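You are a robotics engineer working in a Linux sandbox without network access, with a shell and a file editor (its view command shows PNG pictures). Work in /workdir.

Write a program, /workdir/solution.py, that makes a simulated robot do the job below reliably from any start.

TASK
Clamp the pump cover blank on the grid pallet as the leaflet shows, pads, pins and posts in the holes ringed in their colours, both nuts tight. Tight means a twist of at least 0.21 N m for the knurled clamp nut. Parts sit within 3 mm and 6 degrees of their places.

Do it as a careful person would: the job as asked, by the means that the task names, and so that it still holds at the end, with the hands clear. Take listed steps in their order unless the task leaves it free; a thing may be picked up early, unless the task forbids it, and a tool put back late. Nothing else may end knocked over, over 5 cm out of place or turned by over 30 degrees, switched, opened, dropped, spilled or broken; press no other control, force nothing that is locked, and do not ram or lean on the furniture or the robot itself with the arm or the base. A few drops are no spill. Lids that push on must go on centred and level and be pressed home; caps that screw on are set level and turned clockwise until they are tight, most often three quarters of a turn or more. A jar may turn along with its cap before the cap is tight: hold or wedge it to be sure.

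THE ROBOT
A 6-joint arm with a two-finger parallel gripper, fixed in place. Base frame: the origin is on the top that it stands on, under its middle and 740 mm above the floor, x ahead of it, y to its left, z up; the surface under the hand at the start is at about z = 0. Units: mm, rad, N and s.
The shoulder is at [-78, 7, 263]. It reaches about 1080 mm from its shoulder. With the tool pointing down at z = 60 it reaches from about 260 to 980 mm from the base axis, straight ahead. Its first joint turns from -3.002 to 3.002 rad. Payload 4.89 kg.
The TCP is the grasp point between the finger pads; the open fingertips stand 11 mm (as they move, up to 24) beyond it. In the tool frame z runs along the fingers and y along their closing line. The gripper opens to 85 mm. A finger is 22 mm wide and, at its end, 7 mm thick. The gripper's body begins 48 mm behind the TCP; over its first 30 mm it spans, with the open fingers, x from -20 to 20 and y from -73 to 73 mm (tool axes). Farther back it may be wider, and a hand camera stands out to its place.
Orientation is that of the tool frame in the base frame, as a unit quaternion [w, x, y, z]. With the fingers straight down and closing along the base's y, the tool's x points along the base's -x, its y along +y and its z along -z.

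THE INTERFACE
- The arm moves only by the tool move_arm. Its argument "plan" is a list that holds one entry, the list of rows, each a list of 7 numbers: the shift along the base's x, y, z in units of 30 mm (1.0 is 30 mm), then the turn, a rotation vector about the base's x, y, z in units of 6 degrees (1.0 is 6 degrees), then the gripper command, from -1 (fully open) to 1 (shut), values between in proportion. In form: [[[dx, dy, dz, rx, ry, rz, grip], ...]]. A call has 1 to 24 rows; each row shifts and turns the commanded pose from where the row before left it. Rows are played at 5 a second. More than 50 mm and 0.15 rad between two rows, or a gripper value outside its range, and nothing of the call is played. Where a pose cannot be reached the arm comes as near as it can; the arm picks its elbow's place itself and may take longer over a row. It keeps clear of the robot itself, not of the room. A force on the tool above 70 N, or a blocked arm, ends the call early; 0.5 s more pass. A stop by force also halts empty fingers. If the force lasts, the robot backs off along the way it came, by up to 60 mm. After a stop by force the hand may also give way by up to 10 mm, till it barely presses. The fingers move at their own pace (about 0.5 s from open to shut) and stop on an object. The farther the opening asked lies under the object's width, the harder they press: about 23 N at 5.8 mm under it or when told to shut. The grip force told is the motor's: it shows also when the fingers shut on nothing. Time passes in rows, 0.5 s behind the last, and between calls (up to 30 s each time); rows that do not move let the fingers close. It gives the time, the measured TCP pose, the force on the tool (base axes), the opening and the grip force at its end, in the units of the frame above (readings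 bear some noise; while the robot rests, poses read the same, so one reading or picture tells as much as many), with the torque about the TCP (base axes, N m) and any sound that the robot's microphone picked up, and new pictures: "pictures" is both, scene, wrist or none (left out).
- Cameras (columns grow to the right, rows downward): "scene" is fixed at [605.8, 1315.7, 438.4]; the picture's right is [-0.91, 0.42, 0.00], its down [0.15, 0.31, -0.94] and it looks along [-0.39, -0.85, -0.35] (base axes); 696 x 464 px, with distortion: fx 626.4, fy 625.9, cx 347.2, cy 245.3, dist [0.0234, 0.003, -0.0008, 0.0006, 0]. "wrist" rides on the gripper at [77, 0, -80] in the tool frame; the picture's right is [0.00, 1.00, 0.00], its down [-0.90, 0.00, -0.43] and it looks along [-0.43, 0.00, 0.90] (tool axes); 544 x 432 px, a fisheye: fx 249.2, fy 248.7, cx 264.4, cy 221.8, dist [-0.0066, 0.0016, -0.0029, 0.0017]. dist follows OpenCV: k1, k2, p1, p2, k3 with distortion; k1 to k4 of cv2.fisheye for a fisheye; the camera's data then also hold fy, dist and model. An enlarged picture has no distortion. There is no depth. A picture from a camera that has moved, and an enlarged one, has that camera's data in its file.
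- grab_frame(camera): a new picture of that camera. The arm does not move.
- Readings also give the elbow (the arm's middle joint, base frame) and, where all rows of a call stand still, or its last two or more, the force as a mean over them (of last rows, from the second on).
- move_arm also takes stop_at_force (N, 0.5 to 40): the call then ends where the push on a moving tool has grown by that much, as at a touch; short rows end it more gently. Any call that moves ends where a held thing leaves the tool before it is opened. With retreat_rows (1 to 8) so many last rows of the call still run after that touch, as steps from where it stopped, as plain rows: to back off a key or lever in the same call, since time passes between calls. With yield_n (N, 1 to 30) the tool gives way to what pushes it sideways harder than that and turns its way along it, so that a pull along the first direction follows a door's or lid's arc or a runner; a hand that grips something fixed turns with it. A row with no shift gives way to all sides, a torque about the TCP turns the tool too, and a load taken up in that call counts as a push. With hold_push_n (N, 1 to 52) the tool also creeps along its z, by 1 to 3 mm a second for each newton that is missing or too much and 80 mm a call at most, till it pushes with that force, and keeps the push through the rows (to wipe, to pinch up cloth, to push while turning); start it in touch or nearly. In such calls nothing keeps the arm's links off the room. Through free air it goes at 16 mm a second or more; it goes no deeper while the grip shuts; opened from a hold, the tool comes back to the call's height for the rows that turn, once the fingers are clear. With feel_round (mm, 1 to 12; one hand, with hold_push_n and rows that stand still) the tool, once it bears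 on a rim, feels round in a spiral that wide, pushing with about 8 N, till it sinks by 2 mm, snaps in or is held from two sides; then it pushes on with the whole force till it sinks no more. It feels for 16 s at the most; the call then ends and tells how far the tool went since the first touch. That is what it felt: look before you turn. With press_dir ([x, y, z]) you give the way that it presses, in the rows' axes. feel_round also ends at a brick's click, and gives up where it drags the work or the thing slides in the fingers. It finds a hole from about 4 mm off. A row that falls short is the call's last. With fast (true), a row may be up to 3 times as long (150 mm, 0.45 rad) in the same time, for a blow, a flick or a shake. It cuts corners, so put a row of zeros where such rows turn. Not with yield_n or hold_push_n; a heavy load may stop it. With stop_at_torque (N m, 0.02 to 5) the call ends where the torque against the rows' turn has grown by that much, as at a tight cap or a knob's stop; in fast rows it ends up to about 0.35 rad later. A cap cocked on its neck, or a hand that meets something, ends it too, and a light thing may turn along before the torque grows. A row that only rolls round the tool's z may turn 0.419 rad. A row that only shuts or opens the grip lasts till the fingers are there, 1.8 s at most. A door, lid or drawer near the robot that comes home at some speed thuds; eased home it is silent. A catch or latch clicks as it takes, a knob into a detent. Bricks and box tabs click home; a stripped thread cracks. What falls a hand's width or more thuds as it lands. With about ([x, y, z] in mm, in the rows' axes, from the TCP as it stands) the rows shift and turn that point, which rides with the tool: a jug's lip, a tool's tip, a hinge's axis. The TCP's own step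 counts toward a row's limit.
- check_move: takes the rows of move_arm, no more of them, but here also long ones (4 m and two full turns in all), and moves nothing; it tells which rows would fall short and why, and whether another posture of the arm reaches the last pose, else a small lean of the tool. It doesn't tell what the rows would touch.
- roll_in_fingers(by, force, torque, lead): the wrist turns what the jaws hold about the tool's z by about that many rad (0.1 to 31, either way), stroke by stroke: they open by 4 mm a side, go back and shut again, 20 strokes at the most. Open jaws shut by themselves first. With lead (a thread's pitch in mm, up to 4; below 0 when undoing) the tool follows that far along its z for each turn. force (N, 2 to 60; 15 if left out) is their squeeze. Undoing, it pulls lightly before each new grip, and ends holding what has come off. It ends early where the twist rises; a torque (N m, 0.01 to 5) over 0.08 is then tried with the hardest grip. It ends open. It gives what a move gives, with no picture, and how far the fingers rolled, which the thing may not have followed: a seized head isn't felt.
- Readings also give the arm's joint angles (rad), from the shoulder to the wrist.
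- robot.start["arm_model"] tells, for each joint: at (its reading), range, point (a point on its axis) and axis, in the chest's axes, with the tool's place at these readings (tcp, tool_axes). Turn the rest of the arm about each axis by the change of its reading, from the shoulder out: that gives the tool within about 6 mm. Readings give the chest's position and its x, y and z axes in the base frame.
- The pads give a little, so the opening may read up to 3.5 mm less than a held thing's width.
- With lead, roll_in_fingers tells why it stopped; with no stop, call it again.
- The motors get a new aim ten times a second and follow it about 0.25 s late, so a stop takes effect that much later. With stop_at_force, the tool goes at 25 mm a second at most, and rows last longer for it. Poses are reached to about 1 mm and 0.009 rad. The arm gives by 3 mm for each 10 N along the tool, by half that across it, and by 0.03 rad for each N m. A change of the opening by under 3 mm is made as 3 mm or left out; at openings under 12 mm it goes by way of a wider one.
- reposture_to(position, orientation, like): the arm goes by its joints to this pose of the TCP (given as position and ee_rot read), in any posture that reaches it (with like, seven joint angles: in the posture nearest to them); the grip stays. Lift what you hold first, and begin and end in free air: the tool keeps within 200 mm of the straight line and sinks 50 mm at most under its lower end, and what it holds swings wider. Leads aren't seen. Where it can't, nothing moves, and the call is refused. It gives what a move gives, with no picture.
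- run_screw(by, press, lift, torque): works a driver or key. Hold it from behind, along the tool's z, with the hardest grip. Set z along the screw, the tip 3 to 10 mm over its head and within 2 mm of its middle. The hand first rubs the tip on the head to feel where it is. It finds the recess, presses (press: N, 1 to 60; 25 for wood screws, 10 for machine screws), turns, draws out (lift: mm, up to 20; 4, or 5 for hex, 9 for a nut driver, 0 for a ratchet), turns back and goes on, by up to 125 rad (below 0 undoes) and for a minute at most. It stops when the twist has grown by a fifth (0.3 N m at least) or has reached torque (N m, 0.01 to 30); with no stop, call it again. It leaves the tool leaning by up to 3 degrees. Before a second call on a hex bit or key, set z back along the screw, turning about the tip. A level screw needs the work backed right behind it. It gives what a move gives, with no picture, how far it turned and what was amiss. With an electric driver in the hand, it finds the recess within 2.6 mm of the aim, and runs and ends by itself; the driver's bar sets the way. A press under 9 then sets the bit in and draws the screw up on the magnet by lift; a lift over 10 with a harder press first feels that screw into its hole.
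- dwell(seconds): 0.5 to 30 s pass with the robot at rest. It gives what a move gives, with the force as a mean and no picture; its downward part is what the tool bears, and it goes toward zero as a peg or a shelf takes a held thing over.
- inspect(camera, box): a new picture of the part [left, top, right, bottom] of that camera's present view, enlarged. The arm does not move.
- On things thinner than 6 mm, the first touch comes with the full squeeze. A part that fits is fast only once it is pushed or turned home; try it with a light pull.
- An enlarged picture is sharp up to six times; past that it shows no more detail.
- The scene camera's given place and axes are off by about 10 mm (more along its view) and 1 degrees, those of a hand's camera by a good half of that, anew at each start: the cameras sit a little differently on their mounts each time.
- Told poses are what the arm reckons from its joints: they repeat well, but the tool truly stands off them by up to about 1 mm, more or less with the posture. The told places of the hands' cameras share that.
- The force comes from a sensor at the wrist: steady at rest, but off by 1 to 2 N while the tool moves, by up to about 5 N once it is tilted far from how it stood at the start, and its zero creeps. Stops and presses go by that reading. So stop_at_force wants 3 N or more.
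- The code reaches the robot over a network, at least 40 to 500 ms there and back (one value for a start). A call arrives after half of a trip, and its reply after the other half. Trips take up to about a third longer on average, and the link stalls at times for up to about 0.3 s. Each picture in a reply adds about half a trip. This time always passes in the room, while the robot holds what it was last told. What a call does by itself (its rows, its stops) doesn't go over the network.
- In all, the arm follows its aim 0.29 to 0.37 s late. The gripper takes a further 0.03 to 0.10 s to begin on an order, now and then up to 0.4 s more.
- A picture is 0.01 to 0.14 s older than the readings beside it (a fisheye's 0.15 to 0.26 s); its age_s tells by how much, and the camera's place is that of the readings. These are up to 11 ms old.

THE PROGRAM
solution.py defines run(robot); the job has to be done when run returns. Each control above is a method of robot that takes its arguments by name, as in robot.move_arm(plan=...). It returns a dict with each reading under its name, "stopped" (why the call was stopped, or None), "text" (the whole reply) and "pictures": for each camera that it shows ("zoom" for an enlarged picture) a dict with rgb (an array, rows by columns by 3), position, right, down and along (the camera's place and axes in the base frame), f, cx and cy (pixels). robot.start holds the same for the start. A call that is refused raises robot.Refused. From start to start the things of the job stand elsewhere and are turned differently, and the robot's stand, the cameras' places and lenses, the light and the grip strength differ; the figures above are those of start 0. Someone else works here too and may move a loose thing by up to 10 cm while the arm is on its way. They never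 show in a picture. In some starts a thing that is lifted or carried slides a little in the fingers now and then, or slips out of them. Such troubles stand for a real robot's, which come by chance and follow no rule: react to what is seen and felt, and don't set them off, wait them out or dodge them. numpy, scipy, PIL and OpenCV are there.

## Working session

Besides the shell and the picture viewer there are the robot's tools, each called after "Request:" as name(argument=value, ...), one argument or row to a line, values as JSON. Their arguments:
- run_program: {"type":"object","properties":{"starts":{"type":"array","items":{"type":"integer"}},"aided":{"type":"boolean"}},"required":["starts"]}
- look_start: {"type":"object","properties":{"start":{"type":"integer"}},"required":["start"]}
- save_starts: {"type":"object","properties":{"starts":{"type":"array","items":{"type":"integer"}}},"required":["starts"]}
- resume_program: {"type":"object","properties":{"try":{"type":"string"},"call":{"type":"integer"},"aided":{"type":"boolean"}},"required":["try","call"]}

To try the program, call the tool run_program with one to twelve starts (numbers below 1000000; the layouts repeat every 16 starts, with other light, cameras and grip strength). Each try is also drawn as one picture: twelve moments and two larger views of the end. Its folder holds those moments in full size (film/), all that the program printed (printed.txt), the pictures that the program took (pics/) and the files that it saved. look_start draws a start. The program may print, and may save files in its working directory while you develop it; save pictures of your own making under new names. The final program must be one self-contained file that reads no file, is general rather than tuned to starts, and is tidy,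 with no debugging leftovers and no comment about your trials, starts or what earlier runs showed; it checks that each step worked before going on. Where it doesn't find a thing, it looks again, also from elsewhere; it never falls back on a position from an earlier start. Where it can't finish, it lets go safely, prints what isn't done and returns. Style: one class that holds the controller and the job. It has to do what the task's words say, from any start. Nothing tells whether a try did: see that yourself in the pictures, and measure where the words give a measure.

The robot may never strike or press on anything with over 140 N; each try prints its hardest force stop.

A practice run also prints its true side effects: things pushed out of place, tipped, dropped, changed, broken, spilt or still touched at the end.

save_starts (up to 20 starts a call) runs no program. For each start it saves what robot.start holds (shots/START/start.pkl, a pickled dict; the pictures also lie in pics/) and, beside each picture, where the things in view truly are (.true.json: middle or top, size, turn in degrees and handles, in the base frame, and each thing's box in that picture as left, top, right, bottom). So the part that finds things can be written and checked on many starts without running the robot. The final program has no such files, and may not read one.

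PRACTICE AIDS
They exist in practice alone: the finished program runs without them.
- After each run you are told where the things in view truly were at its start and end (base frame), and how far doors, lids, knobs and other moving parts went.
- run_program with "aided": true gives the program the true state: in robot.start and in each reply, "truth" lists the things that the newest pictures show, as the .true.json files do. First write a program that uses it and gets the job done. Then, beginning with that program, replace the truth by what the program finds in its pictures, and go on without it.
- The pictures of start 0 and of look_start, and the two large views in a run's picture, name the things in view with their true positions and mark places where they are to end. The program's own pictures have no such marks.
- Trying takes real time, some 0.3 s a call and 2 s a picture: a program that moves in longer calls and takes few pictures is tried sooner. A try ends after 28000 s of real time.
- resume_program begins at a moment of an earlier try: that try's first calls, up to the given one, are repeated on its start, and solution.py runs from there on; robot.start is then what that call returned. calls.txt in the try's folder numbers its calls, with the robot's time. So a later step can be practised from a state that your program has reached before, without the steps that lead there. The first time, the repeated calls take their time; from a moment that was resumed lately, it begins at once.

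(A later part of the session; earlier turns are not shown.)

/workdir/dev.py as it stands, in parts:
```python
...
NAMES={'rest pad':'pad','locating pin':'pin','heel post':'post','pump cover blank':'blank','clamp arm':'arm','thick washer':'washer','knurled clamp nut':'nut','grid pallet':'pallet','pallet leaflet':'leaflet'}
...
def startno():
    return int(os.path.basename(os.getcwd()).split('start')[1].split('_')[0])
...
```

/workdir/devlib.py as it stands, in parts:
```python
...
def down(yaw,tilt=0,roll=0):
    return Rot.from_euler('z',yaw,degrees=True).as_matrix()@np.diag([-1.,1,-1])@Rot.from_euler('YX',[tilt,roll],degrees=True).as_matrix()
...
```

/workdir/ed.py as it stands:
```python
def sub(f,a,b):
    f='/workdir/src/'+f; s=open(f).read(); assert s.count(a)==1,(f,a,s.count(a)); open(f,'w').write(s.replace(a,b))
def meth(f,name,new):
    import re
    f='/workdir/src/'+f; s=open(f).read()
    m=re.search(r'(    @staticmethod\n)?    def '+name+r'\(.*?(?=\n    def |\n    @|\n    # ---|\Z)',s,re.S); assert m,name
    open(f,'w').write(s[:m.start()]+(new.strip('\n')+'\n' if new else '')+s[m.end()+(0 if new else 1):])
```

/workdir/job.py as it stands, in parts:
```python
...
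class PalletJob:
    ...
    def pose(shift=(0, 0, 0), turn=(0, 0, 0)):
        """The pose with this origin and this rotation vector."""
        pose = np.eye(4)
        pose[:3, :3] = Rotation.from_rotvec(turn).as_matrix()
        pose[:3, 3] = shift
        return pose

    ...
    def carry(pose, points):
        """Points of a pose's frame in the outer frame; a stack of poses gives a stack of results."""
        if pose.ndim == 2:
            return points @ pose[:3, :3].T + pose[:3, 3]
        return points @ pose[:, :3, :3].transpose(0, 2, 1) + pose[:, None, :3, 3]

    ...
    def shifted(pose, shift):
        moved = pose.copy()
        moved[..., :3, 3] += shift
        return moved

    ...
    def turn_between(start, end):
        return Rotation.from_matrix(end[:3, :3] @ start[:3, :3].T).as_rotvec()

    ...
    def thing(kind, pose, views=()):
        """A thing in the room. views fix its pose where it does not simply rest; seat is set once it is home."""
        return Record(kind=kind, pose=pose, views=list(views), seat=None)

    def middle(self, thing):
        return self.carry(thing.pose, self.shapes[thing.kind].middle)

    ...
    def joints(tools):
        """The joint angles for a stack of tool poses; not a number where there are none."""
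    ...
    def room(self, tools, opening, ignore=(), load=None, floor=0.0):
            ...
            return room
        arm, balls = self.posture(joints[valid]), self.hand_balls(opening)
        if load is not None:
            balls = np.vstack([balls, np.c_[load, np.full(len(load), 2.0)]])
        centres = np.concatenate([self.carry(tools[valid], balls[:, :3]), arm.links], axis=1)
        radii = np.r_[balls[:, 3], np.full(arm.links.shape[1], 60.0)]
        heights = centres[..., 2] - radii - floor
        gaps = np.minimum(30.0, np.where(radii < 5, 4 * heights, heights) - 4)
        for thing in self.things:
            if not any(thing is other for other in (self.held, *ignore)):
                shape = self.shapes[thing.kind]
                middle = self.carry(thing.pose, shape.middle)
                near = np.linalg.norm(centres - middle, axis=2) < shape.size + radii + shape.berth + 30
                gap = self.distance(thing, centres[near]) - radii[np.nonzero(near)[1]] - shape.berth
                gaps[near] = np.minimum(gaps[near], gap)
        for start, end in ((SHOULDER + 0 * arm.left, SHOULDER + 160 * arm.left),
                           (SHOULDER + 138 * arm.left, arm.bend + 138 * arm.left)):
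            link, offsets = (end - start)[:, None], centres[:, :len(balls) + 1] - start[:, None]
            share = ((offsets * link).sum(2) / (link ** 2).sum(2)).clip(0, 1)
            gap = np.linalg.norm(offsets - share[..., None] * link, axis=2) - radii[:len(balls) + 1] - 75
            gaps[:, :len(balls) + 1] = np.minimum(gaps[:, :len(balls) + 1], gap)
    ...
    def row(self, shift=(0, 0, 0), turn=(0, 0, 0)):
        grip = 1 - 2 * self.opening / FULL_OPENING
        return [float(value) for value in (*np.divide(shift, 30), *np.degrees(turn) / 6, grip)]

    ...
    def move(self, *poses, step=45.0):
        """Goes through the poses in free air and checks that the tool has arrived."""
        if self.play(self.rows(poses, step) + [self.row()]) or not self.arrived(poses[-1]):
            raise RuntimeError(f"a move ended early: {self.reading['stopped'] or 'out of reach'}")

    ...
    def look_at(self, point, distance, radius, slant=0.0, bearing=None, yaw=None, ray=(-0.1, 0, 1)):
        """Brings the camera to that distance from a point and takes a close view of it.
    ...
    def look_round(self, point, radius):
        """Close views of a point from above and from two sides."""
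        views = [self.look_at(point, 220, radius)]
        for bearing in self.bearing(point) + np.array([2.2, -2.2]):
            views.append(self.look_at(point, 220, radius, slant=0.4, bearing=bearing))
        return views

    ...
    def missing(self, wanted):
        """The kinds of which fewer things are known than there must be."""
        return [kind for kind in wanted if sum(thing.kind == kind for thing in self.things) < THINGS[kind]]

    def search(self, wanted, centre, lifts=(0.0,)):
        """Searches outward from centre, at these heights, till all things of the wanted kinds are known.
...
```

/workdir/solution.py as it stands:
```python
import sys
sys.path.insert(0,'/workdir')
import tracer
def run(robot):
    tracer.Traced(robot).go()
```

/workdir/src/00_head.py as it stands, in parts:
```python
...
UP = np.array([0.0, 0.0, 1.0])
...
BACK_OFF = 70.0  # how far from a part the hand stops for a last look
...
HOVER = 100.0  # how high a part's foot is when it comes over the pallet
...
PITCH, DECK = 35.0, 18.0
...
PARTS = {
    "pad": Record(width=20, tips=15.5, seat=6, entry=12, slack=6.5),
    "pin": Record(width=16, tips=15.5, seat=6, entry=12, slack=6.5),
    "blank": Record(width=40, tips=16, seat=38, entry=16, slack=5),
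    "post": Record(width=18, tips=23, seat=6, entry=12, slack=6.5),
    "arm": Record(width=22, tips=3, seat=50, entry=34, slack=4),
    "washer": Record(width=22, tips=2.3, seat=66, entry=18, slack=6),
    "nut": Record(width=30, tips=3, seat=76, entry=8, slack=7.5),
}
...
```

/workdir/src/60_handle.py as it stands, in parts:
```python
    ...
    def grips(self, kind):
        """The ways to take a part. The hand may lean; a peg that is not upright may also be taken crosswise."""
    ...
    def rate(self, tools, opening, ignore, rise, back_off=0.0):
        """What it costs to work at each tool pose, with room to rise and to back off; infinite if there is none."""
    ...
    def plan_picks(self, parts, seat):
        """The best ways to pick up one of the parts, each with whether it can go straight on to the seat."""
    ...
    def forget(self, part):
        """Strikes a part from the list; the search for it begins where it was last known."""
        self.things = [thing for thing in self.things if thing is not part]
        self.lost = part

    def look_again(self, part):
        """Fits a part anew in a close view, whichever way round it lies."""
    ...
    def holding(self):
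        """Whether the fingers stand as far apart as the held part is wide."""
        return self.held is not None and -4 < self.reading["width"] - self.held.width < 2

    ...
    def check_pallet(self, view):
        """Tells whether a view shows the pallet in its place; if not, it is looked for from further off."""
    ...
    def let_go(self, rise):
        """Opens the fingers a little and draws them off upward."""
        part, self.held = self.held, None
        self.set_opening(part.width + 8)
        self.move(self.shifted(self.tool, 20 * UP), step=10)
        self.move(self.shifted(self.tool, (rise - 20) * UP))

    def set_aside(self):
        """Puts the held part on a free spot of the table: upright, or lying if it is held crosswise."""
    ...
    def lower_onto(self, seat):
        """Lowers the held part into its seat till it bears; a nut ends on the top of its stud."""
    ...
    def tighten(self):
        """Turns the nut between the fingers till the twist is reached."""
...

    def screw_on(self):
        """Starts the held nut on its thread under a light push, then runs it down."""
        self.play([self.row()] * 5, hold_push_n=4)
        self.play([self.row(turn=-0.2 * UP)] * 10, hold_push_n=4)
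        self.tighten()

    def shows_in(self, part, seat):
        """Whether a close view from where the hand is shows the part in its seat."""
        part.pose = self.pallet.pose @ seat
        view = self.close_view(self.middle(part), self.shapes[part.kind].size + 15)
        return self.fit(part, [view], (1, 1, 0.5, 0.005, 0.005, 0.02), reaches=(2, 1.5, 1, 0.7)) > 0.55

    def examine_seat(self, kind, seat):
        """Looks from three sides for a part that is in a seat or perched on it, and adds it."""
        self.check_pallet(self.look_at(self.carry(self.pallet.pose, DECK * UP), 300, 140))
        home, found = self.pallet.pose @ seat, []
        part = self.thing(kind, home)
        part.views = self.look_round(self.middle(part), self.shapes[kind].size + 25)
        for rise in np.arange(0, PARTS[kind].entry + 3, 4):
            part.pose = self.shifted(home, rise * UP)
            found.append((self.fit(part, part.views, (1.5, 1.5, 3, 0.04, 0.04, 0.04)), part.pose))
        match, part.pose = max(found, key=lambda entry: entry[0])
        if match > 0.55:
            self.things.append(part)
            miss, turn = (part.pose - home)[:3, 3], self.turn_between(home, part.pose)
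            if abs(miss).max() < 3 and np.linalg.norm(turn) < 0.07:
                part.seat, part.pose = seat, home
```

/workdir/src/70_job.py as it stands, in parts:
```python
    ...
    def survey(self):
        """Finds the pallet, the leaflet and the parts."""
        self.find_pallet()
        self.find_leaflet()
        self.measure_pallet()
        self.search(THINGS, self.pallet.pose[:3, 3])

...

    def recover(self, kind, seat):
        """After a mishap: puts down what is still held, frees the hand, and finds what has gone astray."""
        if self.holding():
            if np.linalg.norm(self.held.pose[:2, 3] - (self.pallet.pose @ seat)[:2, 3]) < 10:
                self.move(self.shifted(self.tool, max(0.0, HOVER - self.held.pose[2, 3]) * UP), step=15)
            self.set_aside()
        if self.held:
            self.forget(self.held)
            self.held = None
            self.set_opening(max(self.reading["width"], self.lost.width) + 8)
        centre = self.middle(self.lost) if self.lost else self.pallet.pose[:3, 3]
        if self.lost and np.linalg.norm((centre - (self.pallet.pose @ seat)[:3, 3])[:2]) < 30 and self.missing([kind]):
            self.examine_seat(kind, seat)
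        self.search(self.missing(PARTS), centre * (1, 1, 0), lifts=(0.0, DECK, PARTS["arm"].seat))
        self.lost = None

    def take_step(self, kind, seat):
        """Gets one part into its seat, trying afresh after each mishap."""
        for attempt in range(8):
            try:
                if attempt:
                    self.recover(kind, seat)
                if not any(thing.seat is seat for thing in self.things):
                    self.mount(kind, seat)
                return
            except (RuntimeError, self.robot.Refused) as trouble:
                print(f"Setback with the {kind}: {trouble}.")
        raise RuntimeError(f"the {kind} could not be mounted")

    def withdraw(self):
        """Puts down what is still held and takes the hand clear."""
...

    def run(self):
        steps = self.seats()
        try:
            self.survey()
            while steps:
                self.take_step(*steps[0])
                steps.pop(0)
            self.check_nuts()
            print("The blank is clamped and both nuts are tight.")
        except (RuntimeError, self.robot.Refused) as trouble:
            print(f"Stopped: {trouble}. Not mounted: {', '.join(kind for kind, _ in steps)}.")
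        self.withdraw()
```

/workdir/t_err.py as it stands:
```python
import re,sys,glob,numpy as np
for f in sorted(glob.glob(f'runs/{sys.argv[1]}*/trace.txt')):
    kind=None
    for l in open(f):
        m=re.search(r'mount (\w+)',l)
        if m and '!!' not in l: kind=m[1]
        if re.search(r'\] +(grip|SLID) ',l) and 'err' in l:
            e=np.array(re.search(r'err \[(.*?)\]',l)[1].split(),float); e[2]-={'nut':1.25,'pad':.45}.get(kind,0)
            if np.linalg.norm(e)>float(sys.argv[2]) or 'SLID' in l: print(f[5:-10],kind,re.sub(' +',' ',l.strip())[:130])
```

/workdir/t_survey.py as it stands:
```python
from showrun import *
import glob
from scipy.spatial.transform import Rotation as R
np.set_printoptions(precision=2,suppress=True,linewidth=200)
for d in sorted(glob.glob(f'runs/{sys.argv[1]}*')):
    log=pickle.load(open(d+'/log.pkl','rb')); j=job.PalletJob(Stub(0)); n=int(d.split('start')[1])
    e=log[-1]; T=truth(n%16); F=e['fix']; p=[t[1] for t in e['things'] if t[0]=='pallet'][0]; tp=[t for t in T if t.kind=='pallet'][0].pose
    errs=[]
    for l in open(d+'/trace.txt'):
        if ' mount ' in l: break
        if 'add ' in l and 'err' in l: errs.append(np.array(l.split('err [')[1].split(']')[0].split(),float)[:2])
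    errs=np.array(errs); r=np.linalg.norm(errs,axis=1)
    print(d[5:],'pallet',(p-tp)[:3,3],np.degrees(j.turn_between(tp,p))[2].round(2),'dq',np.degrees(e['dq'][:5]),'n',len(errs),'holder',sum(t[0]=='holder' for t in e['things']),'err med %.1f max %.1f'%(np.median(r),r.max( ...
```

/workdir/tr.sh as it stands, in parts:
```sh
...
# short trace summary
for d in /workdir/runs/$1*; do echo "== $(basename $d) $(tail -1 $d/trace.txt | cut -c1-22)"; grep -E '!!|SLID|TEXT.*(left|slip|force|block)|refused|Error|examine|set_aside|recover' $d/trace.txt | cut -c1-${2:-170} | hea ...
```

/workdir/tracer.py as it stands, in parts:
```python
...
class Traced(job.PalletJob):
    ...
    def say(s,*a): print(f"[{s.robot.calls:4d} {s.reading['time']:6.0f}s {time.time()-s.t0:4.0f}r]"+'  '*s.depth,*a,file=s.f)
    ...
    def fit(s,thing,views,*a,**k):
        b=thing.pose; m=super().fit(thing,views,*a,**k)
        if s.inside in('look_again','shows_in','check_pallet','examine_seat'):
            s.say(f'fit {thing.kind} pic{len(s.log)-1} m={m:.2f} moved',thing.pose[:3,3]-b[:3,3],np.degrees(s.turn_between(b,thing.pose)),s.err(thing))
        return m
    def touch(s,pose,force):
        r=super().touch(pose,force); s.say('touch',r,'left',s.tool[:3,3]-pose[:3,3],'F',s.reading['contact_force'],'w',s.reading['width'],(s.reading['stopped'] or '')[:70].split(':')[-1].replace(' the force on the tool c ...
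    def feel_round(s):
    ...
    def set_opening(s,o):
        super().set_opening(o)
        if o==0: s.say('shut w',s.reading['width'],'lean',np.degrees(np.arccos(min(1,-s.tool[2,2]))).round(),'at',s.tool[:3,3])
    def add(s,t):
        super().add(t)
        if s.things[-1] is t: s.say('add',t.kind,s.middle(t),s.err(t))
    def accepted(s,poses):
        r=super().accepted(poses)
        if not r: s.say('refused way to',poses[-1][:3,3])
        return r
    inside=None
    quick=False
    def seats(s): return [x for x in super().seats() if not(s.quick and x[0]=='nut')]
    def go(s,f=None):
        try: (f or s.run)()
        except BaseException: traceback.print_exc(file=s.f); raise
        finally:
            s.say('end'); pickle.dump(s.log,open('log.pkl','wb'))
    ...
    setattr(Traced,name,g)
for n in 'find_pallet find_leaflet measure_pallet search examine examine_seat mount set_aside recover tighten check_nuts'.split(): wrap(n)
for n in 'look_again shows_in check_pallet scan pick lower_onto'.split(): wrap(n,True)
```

```bash
cd /workdir && python3 - <<'E'
from ed import *
sub('00_head.py','entry=8, slack=7.5','entry=8, slack=11')
meth('60_handle.py','pick','''
    def reach_for(self, plans):
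        """Brings the open fingers round a part by the first plan that can be carried out, and gives that plan."""
        tools = np.array([plan.part.pose @ plan.tool for plan in plans])
        self.set_opening(plans[0].grip.opening)
        chosen = self.travel(tools @ self.pose(-BACK_OFF * UP), lambda index: [tools[index]])
        plan, part = plans[chosen], plans[chosen].part
        self.set_opening(plan.grip.opening)
        self.look_again(part)
        tool = part.pose @ plan.tool
        if np.linalg.norm(tool[:3, 3] - tools[chosen, :3, 3]) > 5 \\
                or np.linalg.norm(self.turn_between(tool, tools[chosen])) > 0.15:
            raise RuntimeError(f"the {part.kind} lies otherwise than it seemed")
        self.move(tool @ self.pose(-45 * UP), step=15)
        if self.touch(tool, 10):
            self.forget(part)
            raise RuntimeError(f"the fingers met something on the way to the {part.kind}")
        return plan

    def pick(self, kind, seat):
        """Picks up the handiest loose part of a kind, and tells whether it can go straight to its seat.

        A part that has come to lie on something is taken first, since it may be in the way.
        """
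        loose = [thing for thing in self.things if thing.kind == kind and thing.seat is None]
        loose = [part for part in loose if self.carry(part.pose, self.shapes[kind].corners)[:, 2].min() > 5] or loose
        plans = loose and self.plan_picks(loose, seat)
        if not plans:
            for part in loose:
                self.forget(part)
            raise RuntimeError(f"there is no {kind} that the fingers can get at")
        plan = self.reach_for(plans)
        self.held = part = plan.part
        part.grip, part.width = np.linalg.inv(plan.hold), plan.grip.width
        self.set_opening(0)
        if not self.holding():
            raise RuntimeError(f"the fingers did not get the {kind}")
        self.move(self.shifted(self.tool, 12 * UP))
        return plan.direct
''')
meth('60_handle.py','screw_on','''
    def screw_on(self):
        """Starts the held nut on its thread under a light push, tries it with a pull, and runs it down."""
        start = self.shifted(self.tool, 3 * UP)
        for attempt in range(3):
            if attempt:
                self.move(start)
                self.feel_round()
            self.play([self.row()] * 5, hold_push_n=4)
            self.play([self.row(turn=-0.2 * UP)] * 10, hold_push_n=4)
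            if self.touch(self.shifted(self.tool, 5 * UP), 8):
                return self.tighten()
        raise RuntimeError("the nut does not take the thread")

    def retighten(self, nut):
        """Takes a nut that is on its stud and turns it tight."""
        grip = self.grips("nut")[0]
        tools = nut.pose @ grip.tools
        costs = self.rate(tools, grip.opening, [nut], BACK_OFF) + abs(self.joints(tools)[:, 5] + 0.5)
        self.reach_for([Record(part=nut, grip=grip, tool=grip.tools[i]) for i in np.argsort(costs)[:8]])
        self.tighten()
        self.move(self.shifted(self.tool, BACK_OFF * UP), step=15)
''')
meth('60_handle.py','examine_seat','''
    def examine_seat(self, kind, seat):
        """Looks from three sides for a part that is in a seat or perched on it, and adds it."""
        self.check_pallet(self.look_at(self.carry(self.pallet.pose, DECK * UP), 300, 140))
        home, found = self.pallet.pose @ seat, []
        part = self.thing(kind, home)
        part.views = self.look_round(self.middle(part), self.shapes[kind].size + 25)
        for rise in np.arange(0, PARTS[kind].entry + 3, 4):
            part.pose = self.shifted(home, rise * UP)
            found.append((self.fit(part, part.views, (1.5, 1.5, 3, 0.04, 0.04, 0.04)), part.pose))
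        match, part.pose = max(found, key=lambda entry: entry[0])
        if match > 0.55:
            self.things.append(part)
            miss, turn = (part.pose - home)[:3, 3], self.turn_between(home, part.pose)
            if np.linalg.norm(miss[:2]) < 3 and np.linalg.norm(turn) < 0.08:
                if kind == "nut":
                    part.pose, part.views = self.shifted(home, miss), []
                elif miss[2] < 3:
                    part.pose, part.seat = home, seat
''')
meth('70_job.py','mount','''
    def fetch(self, kind, seat):
        """Takes up a part, by way of the table where the first grip will not do for its seat."""
        for _ in range(3):
            if self.pick(kind, seat):
                return self.held
            self.set_aside()
        raise RuntimeError(f"no grip on the {kind} suits its seat")

    def mount(self, kind, seat):
        """Puts a part in its seat and checks that it is there; a nut is also turned tight."""
        on_stud = [thing for thing in self.things if thing.kind == kind == "nut" and self.over(thing, seat) < 4]
        if on_stud:
            part = on_stud[0]
            self.retighten(part)
        else:
            part = self.fetch(kind, seat)
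            self.lower_onto(seat)
            if kind == "nut":
                self.screw_on()
            self.let_go(70)
        if not self.shows_in(part, seat):
            self.forget(part)
            raise RuntimeError(f"the {kind} does not show in its seat")
        part.seat, part.views = seat, []

    def over(self, part, seat):
        """How far aside from a seat a part is."""
        return np.linalg.norm((part.pose - self.pallet.pose @ seat)[:2, 3])
''')
meth('70_job.py','check_nuts','')
meth('70_job.py','recover','''
    def recover(self, kind, seat):
        """After a mishap: puts down what is still held, frees the hand, and finds what has gone astray."""
        if self.holding():
            if self.over(self.held, seat) < 10:
                self.move(self.shifted(self.tool, max(0.0, HOVER - self.held.pose[2, 3]) * UP), step=15)
            self.set_aside()
        if self.held:
            self.forget(self.held)
            self.held = None
            self.set_opening(max(self.reading["width"], self.lost.width) + 8)
        if self.lost and self.over(self.lost, seat) < 30 and self.missing([kind]):
            self.examine_seat(kind, seat)
        centre = (self.lost or self.pallet).pose[:3, 3] * (1, 1, 0)
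        self.search(self.missing(PARTS), centre, lifts=(0.0, DECK, PARTS["arm"].seat))
        self.lost = None
''')
meth('70_job.py','run','''
    def run(self):
        """Takes the leaflet's steps, then tries both nuts once more, since each clamp may have eased the other."""
        steps = self.seats()
        steps += steps[-2:]
        try:
            self.survey()
            while steps:
                self.take_step(*steps[0])
                steps.pop(0)
            print("The blank is clamped and both nuts are tight.")
        except (RuntimeError, self.robot.Refused) as trouble:
            undone = [kind for kind, _ in steps[:-2]] + ["the last tightening of the nuts"]
            print(f"Stopped: {trouble}. Not done: {', '.join(undone)}.")
        self.withdraw()
''')
sub('70_job.py','''        for attempt in range(8):
''','''        for thing in self.things:
            if thing.seat is seat:
                thing.seat = None
        for attempt in range(8):
''')
t=open('tracer.py').read()
t=t.replace("tighten check_nuts'","tighten retighten'")
t=t.replace("""    inside=None
""","""    drops={}
    def travel(s,goals,then=lambda i:()):
        s.sab=bool(s.held and s.drops.get(s.held.kind) and s.inside=='lower_onto' and s.held.pose[2,3]<45)
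        try: return super().travel(goals,then)
        finally: s.sab=False
    sab=False
    def play(s,rows,**o):
        if not s.sab: return super().play(rows,**o)
        s.sab=False; s.drops[s.held.kind]-=1; n=int(s.rng.integers(2,max(3,len(rows)))); g=rows[0][6]-0.15
        rows=rows[:n]+[r[:6]+[g] for r in rows[n:n+3]]; k=len(rows)-24
        if k>0: super().play(rows[:k]); rows=rows[k:]
        super().play(rows); super().play([s.row()]*6)
        s.robot.grab_frame(camera='scene')
        s.say('DROP',s.held.kind,s.tool[:3,3],[(t['centre'],t['tilt']) for t in s.robot.truth if NAMES.get(t['name'])==s.held.kind])
        return True
    inside=None
""")
open('tracer.py','w').write(t)
open('drop_solution.py','w').write('''import sys
sys.path.insert(0,'/workdir')
import tracer, numpy as np
def run(robot):
    t=tracer.Traced(robot); t.rng=np.random.default_rng(tracer.startno())
    t.drops=dict(pin=1,blank=1,arm=2,washer=2,nut=2)
    t.go()
''')
E
sed -i "s/'!!|SLID|/'DROP|!!|SLID|/" tr.sh; ./build.sh && cp drop_solution.py solution.py
```

```text
1386 job.py
```

Request:
run_program(
  starts=[16,20,21,25,24,31],
  aided=true,
)

```text
start 16: the program ran to its end; ended at 1118 s after 574 calls; force stops 0; side effects: none; picture: runs/021_start16/film.png
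truly, at the start (base frame, mm): rest pad middle [331.0, 452.0, 16.0], turned 111.0 degrees; rest pad middle [87.0, 407.0, 16.0], turned 93.0 degrees; rest pad middle [-9.0, 408.0, 16.0], turned -173.0 degrees; locating pin middle [356.0, 253.0, 24.0], turned -84.0 degrees; locating pin middle [265.0, 330.0, 24.0], turned 139.0 degrees; heel post middle [85.0, 491.0, 26.0], turned 0.0 degrees; heel post middle [287.0, 395.0, 26.0], turned 129.0 degrees; pump cover blank middle [278.0, 673.0, 17.0], turned 93.0 degrees; clamp arm middle [206.0, 821.0, 8.0], turned 170.0 degrees; thick washer middle [105.0, 641.0, 5.0], turned 89.0 degrees; clamp arm middle [-69.0, 734.0, 8.0], turned 157.0 degrees; thick washer middle [148.0, 741.0, 5.0], turned 32.0 degrees; knurled clamp nut middle [48.0, 732.0, 7.0], turned -123.0 degrees; knurled clamp nut middle [50.0, 572.0, 7.0], turned 159.0 degrees; pallet leaflet middle [-155.0, 469.0, 133.0], turned 94.0 degrees; grid pallet middle [178.0, 450.0, 42.0], turned 90.0 degrees
truly, at the end (base frame, mm): rest pad middle [209.0, 415.0, 22.0], turned 94.0 degrees; rest pad middle [139.0, 415.0, 22.0], turned 142.0 degrees; locating pin middle [209.0, 485.0, 30.0], turned -129.0 degrees; heel post middle [175.0, 345.0, 32.0], turned -90.0 degrees; heel post middle [174.0, 555.0, 32.0], turned 130.0 degrees; pump cover blank middle [174.0, 450.0, 55.0], turned 90.0 degrees; clamp arm middle [174.0, 526.0, 58.0], turned 90.0 degrees; thick washer middle [174.0, 379.0, 71.0], turned 57.0 degrees; clamp arm middle [175.0, 374.0, 58.0], turned -90.0 degrees; thick washer middle [174.0, 520.0, 71.0], turned 16.0 degrees; knurled clamp nut middle [174.0, 520.0, 83.0], turned 130.0 degrees; knurled clamp nut middle [174.0, 380.0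, 83.0], turned -30.0 degrees; grid pallet middle [177.0, 450.0, 42.0], turned 90.0 degrees; pallet leaflet middle [-155.0, 469.0, 133.0], turned 94.0 degrees; pin holder middle [150.0, 190.0, 9.0], turned 90.0 degrees
Cannot look at [-65. 210.]: no free way leads there.
Setback with the pin: a move ended early: out of reach.
Setback with the blank: a move ended early: out of reach.
Setback with the arm: a move ended early: out of reach.
Setback with the arm: a move ended early: out of reach.
Setback with the washer: a move ended early: out of reach.
Setback with the washer: a move ended early: out of reach.
Setback with the nut: a move ended early: out of reach.
Setback with the nut: a move ended early: out of reach.
The blank is clamped and both nuts are tight.

start 20: the program ran to its end; ended at 1216 s after 588 calls; force stops 0; side effects: none; picture: runs/021_start20/film.png
truly, at the start (base frame, mm): rest pad middle [647.0, 240.0, 16.0], turned 159.0 degrees; rest pad middle [625.0, 156.0, 16.0], turned -54.0 degrees; rest pad middle [755.0, 504.0, 16.0], turned -127.0 degrees; locating pin middle [610.0, 528.0, 24.0], turned 174.0 degrees; locating pin middle [788.0, 292.0, 24.0], turned 168.0 degrees; heel post middle [673.0, 196.0, 26.0], turned 157.0 degrees; heel post middle [681.0, 265.0, 26.0], turned -160.0 degrees; pump cover blank middle [197.0, 128.0, 17.0], turned -115.0 degrees; clamp arm middle [326.0, -23.0, 8.0], turned 77.0 degrees; thick washer middle [370.0, 299.0, 5.0], turned -165.0 degrees; clamp arm middle [174.0, -140.0, 8.0], turned -127.0 degrees; thick washer middle [589.0, 123.0, 5.0], turned -178.0 degrees; knurled clamp nut middle [289.0, -169.0, 7.0], turned -89.0 degrees; knurled clamp nut middle [396.0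, -74.0, 7.0], turned 148.0 degrees; grid pallet middle [440.0, 197.0, 42.0], turned -135.0 degrees; pallet leaflet middle [661.0, -41.0, 133.0], turned -141.0 degrees
truly, at the end (base frame, mm): rest pad middle [442.0, 244.0, 22.0], turned -55.0 degrees; locating pin middle [392.0, 195.0, 30.0], turned -157.0 degrees; heel post middle [516.0, 269.0, 32.0], turned 171.0 degrees; heel post middle [367.0, 121.0, 32.0], turned -160.0 degrees; pump cover blank middle [441.0, 195.0, 55.0], turned -135.0 degrees; clamp arm middle [496.0, 248.0, 58.0], turned 45.0 degrees; thick washer middle [392.0, 145.0, 71.0], turned 157.0 degrees; clamp arm middle [388.0, 141.0, 58.0], turned -135.0 degrees; thick washer middle [492.0, 244.0, 71.0], turned -163.0 degrees; knurled clamp nut middle [392.0, 145.0, 83.0], turned 146.0 degrees; knurled clamp nut middle [491.0, 244.0, 83.0], turned 4.0 degrees; grid pallet middle [439.0, 197.0, 42.0], turned -135.0 degrees; pallet leaflet middle [661.0, -41.0, 133.0], turned -141.0 degrees; pin holder middle [643.0, 361.0, 9.0], turned -135.0 degrees
Setback with the pin: a move ended early: out of reach.
Setback with the blank: a move ended early: out of reach.
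Setback with the arm: a move ended early: out of reach.
Setback with the arm: a move ended early: out of reach.
Setback with the washer: a move ended early: out of reach.
Setback with the washer: a move ended early: out of reach.
Setback with the washer: a move ended early: stopped in row 8: the held thing left the tool; the commanded pose is now the measured one.
Setback with the nut: a move ended early: out of reach.
Setback with the nut: a move ended early: out of reach.
The blank is clamped and both nuts are tight.

start 21: the program ran to its end; ended at 1347 s after 598 calls; force stops 0; side effects: none; picture: runs/021_start21/film.png
truly, at the start (base frame, mm): rest pad middle [294.0, -391.0, 16.0], turned 110.0 degrees; rest pad middle [353.0, -392.0, 16.0], turned -106.0 degrees; rest pad middle [298.0, -251.0, 16.0], turned -55.0 degrees; locating pin middle [316.0, -175.0, 24.0], turned -83.0 degrees; locating pin middle [58.0, -480.0, 24.0], turned -102.0 degrees; heel post middle [37.0, -524.0, 26.0], turned -121.0 degrees; heel post middle [301.0, -136.0, 26.0], turned -159.0 degrees; pump cover blank middle [176.0, -710.0, 17.0], turned -111.0 degrees; clamp arm middle [88.0, -808.0, 8.0], turned 4.0 degrees; thick washer middle [164.0, -893.0, 5.0], turned -166.0 degrees; clamp arm middle [328.0, -778.0, 8.0], turned 73.0 degrees; thick washer middle [292.0, -515.0, 5.0], turned -102.0 degrees; knurled clamp nut middle [343.0, -590.0, 7.0], turned 27.0 degrees; knurled clamp nut middle [383.0, -839.0, 7.0], turned 0.0 degrees; pallet leaflet middle [501.0, -456.0, 133.0], turned -87.0 degrees; grid pallet middle [172.0, -500.0, 42.0], turned -90.0 degrees
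truly, at the end (base frame, mm): rest pad middle [140.0, -465.0, 22.0], turned 95.0 degrees; rest pad middle [177.0, -551.0, 34.0], turned -94.0 degrees; locating pin middle [140.0, -535.0, 30.0], turned 2.0 degrees; heel post middle [175.0, -604.0, 32.0], turned 166.0 degrees; heel post middle [176.0, -395.0, 32.0], turned -113.0 degrees; pump cover blank middle [176.0, -500.0, 55.0], turned -90.0 degrees; clamp arm middle [175.0, -575.0, 58.0], turned -90.0 degrees; thick washer middle [175.0, -569.0, 71.0], turned -166.0 degrees; clamp arm middle [175.0, -423.0, 58.0], turned 90.0 degrees; thick washer middle [175.0, -429.0, 71.0], turned -119.0 degrees; knurled clamp nut middle [175.0, -430.0, 83.0], turned -157.0 degrees; knurled clamp nut middle [175.0, -570.0, 83.0], turned -113.0 degrees; grid pallet middle [172.0, -500.0, 42.0], turned -90.0 degrees; pallet leaflet middle [501.0, -456.0, 133.0], turned -87.0 degrees; pin holder middle [200.0, -240.0, 9.0], turned -90.0 degrees
Setback with the pad: a move ended early: stopped in row 13: the held thing left the tool; the commanded pose is now the measured one.
Setback with the pin: a move ended early: out of reach.
Setback with the blank: a move ended early: out of reach.
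Setback with the post: a move ended early: stopped in row 5: the held thing left the tool; the commanded pose is now the measured one.
Setback with the arm: a move ended early: out of reach.
Setback with the arm: a move ended early: out of reach.
Setback with the washer: a move ended early: out of reach.
Setback with the washer: a move ended early: out of reach.
Setback with the nut: a move ended early: out of reach.
Setback with the nut: a move ended early: out of reach.
The blank is clamped and both nuts are tight.

start 25: the program ran to its end; ended at 1283 s after 565 calls; force stops 1, the hardest at 70 N; side effects: none; picture: runs/021_start25/film.png
truly, at the start (base frame, mm): rest pad middle [786.0, 248.0, 16.0], turned -4.0 degrees; rest pad middle [579.0, 64.0, 16.0], turned 155.0 degrees; rest pad middle [481.0, 28.0, 16.0], turned 20.0 degrees; locating pin middle [528.0, 74.0, 24.0], turned 63.0 degrees; locating pin middle [651.0, 89.0, 24.0], turned 114.0 degrees; heel post middle [403.0, 293.0, 26.0], turned 84.0 degrees; heel post middle [707.0, 316.0, 26.0], turned 168.0 degrees; pump cover blank middle [251.0, -115.0, 17.0], turned -137.0 degrees; clamp arm middle [374.0, -267.0, 8.0], turned -169.0 degrees; thick washer middle [366.0, -125.0, 5.0], turned -167.0 degrees; clamp arm middle [171.0, -240.0, 8.0], turned -45.0 degrees; thick washer middle [559.0, -2.0, 5.0], turned 119.0 degrees; knurled clamp nut middle [238.0, -239.0, 7.0], turned -31.0 degrees; knurled clamp nut middle [389.0, -82.0, 7.0], turned 140.0 degrees; pin holder middle [608.0, 254.0, 9.0], turned -135.0 degrees; grid pallet middle [404.0, 90.0, 42.0], turned -135.0 degrees
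truly, at the end (base frame, mm): rest pad middle [381.0, 64.0, 22.0], turned 141.0 degrees; rest pad middle [406.0, 138.0, 22.0], turned 170.0 degrees; locating pin middle [356.0, 89.0, 30.0], turned -10.0 degrees; heel post middle [480.0, 163.0, 32.0], turned 113.0 degrees; heel post middle [331.0, 15.0, 32.0], turned 152.0 degrees; pump cover blank middle [406.0, 90.0, 55.0], turned -135.0 degrees; clamp arm middle [460.0, 142.0, 58.0], turned 45.0 degrees; thick washer middle [455.0, 138.0, 71.0], turned -106.0 degrees; clamp arm middle [352.0, 36.0, 58.0], turned -136.0 degrees; thick washer middle [356.0, 39.0, 71.0], turned 119.0 degrees; knurled clamp nut middle [356.0, 40.0, 83.0], turned -140.0 degrees; knurled clamp nut middle [455.0, 138.0, 83.0], turned 46.0 degrees; grid pallet middle [404.0, 91.0, 42.0], turned -135.0 degrees; pallet leaflet middle [624.0, -133.0, 133.0], turned -135.0 degrees; pin holder middle [608.0, 254.0, 9.0], turned -135.0 degrees
Setback with the pad: the fingers did not get the pad.
Setback with the pin: a move ended early: out of reach.
Setback with the blank: a move ended early: out of reach.
Setback with the arm: a move ended early: out of reach.
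Setback with the arm: a move ended early: out of reach.
Setback with the washer: a move ended early: out of reach.
Setback with the washer: a move ended early: out of reach.
Setback with the nut: a move ended early: out of reach.
Setback with the nut: a move ended early: out of reach.
The blank is clamped and both nuts are tight.

start 24: the program ran to its end; ended at 2357 s after 1136 calls; force stops 0; side effects: none; picture: runs/021_start24/film.png
truly, at the start (base frame, mm): rest pad middle [404.0, 337.0, 16.0], turned 3.0 degrees; rest pad middle [565.0, 332.0, 10.0], turned 45.0 degrees; rest pad middle [440.0, -11.0, 16.0], turned -107.0 degrees; locating pin middle [668.0, 175.0, 24.0], turned -119.0 degrees; locating pin middle [330.0, 259.0, 24.0], turned -118.0 degrees; heel post middle [615.0, 151.0, 26.0], turned 35.0 degrees; heel post middle [549.0, 8.0, 26.0], turned -109.0 degrees; pump cover blank middle [247.0, -44.0, 17.0], turned -150.0 degrees; clamp arm middle [415.0, -80.0, 8.0], turned -49.0 degrees; thick washer middle [380.0, -129.0, 5.0], turned -94.0 degrees; clamp arm middle [196.0, -173.0, 8.0], turned -14.0 degrees; thick washer middle [334.0, -245.0, 5.0], turned -45.0 degrees; knurled clamp nut middle [279.0, 178.0, 7.0], turned 49.0 degrees; knurled clamp nut middle [327.0, -185.0, 7.0], turned -157.0 degrees; pin holder middle [650.0, 307.0, 9.0], turned -133.0 degrees; grid pallet middle [440.0, 126.0, 42.0], turned -135.0 degrees
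truly, at the end (base frame, mm): rest pad middle [491.0, 125.0, 22.0], turned -27.0 degrees; rest pad middle [417.0, 100.0, 22.0], turned -116.0 degrees; rest pad middle [441.0, 174.0, 22.0], turned -107.0 degrees; locating pin middle [392.0, 124.0, 30.0], turned -73.0 degrees; locating pin middle [466.0, 100.0, 30.0], turned -155.0 degrees; heel post middle [515.0, 199.0, 32.0], turned 50.0 degrees; heel post middle [367.0, 50.0, 32.0], turned -99.0 degrees; pump cover blank middle [441.0, 125.0, 55.0], turned -135.0 degrees; clamp arm middle [495.0, 178.0, 58.0], turned 45.0 degrees; thick washer middle [490.0, 173.0, 71.0], turned -50.0 degrees; clamp arm middle [388.0, 70.0, 58.0], turned -135.0 degrees; thick washer middle [392.0, 75.0, 71.0], turned 15.0 degrees; knurled clamp nut middle [392.0, 75.0, 83.0], turned -138.0 degrees; knurled clamp nut middle [491.0, 174.0, 83.0], turned 80.0 degrees; grid pallet middle [439.0, 126.0, 42.0], turned -135.0 degrees; pallet leaflet middle [646.0, -80.0, 133.0], turned -135.0 degrees
Setback with the pin: a move ended early: out of reach.
Setback with the blank: a move ended early: out of reach.
Setback with the post: a move ended early: stopped in row 6: the held thing left the tool; the commanded pose is now the measured one.
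Cannot look at [ -39. -131.]: no free way leads there.
Cannot look at [ -39. -131.]: no free way leads there.
Setback with the post: there is no post that the fingers can get at.
Cannot look at [  17. -131.]: no free way leads there.
Setback with the post: there is no post that the fingers can get at.
Cannot look at [  74. -187.]: a move ended early: stopped in row 17: the arm was blocked; the commanded pose is now the measured one.
Cannot look at [  17. -131.]: no free way leads there.
Setback with the post: there is no post that the fingers can get at.
Cannot look at [  74. -187.]: a move ended early: stopped in row 16: the arm was blocked; the commanded pose is now the measured one.
Cannot look at [385. 463.]: a move ended early: stopped in row 3: the arm was blocked; the commanded pose is now the measured one.
Cannot look at [ 272. -385.]: a move ended early: stopped in row 4: the arm was blocked; the commanded pose is now the measured one.
Setback with the post: there is no post that the fingers can get at.
Cannot look at [-124.  -46.]: no free way leads there.
Setback with the post: there is no post that the fingers can get at.
Setback with the arm: a move ended early: out of reach.
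Setback with the arm: a move ended early: out of reach.
Setback with the washer: a move ended early: out of reach.
Setback with the washer: a move ended early: out of reach.
Setback with the nut: a move ended early: out of reach.
Setback with the nut: a move ended early: out of reach.
Setback with the nut: the fingers did not get the nut.
The blank is clamped and both nuts are tight.

start 31: the program ran to its end; ended at 1233 s after 579 calls; force stops 0; side effects: none; picture: runs/021_start31/film.png
truly, at the start (base frame, mm): rest pad middle [569.0, 208.0, 16.0], turned -85.0 degrees; rest pad middle [503.0, 173.0, 16.0], turned 29.0 degrees; rest pad middle [358.0, 447.0, 16.0], turned -99.0 degrees; locating pin middle [484.0, 506.0, 24.0], turned 126.0 degrees; locating pin middle [438.0, 439.0, 24.0], turned 177.0 degrees; heel post middle [548.0, 605.0, 26.0], turned 131.0 degrees; heel post middle [411.0, 367.0, 26.0], turned -63.0 degrees; pump cover blank middle [194.0, 115.0, 17.0], turned -129.0 degrees; clamp arm middle [373.0, 25.0, 8.0], turned 89.0 degrees; thick washer middle [634.0, 243.0, 5.0], turned 81.0 degrees; clamp arm middle [282.0, -32.0, 8.0], turned 116.0 degrees; thick washer middle [442.0, 80.0, 5.0], turned 10.0 degrees; knurled clamp nut middle [264.0, -196.0, 7.0], turned -60.0 degrees; knurled clamp nut middle [257.0, 237.0, 7.0], turned 131.0 degrees; pallet leaflet middle [612.0, -7.0, 133.0], turned -128.0 degrees; grid pallet middle [404.0, 232.0, 42.0], turned -135.0 degrees
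truly, at the end (base frame, mm): rest pad middle [406.0, 280.0, 22.0], turned -70.0 degrees; locating pin middle [356.0, 230.0, 30.0], turned 110.0 degrees; heel post middle [331.0, 156.0, 32.0], turned 115.0 degrees; heel post middle [480.0, 304.0, 32.0], turned -79.0 degrees; pump cover blank middle [406.0, 230.0, 55.0], turned -135.0 degrees; clamp arm middle [459.0, 283.0, 58.0], turned 45.0 degrees; thick washer middle [456.0, 280.0, 71.0], turned 94.0 degrees; clamp arm middle [352.0, 176.0, 58.0], turned -135.0 degrees; thick washer middle [356.0, 181.0, 71.0], turned 24.0 degrees; knurled clamp nut middle [356.0, 181.0, 83.0], turned -155.0 degrees; knurled clamp nut middle [455.0, 279.0, 83.0], turned -30.0 degrees; grid pallet middle [404.0, 232.0, 42.0], turned -135.0 degrees; pallet leaflet middle [612.0, -7.0, 133.0], turned -128.0 degrees; pin holder middle [608.0, 396.0, 9.0], turned -135.0 degrees
Setback with the pad: the fingers did not get the pad.
Setback with the pin: a move ended early: out of reach.
Setback with the pin: the pin is no longer where it was.
Setback with the blank: a move ended early: out of reach.
Setback with the arm: a move ended early: out of reach.
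Setback with the arm: a move ended early: out of reach.
Setback with the washer: a move ended early: out of reach.
Setback with the washer: a move ended early: out of reach.
Setback with the nut: a move ended early: out of reach.
Setback with the nut: a move ended early: out of reach.
The blank is clamped and both nuts are tight.
```

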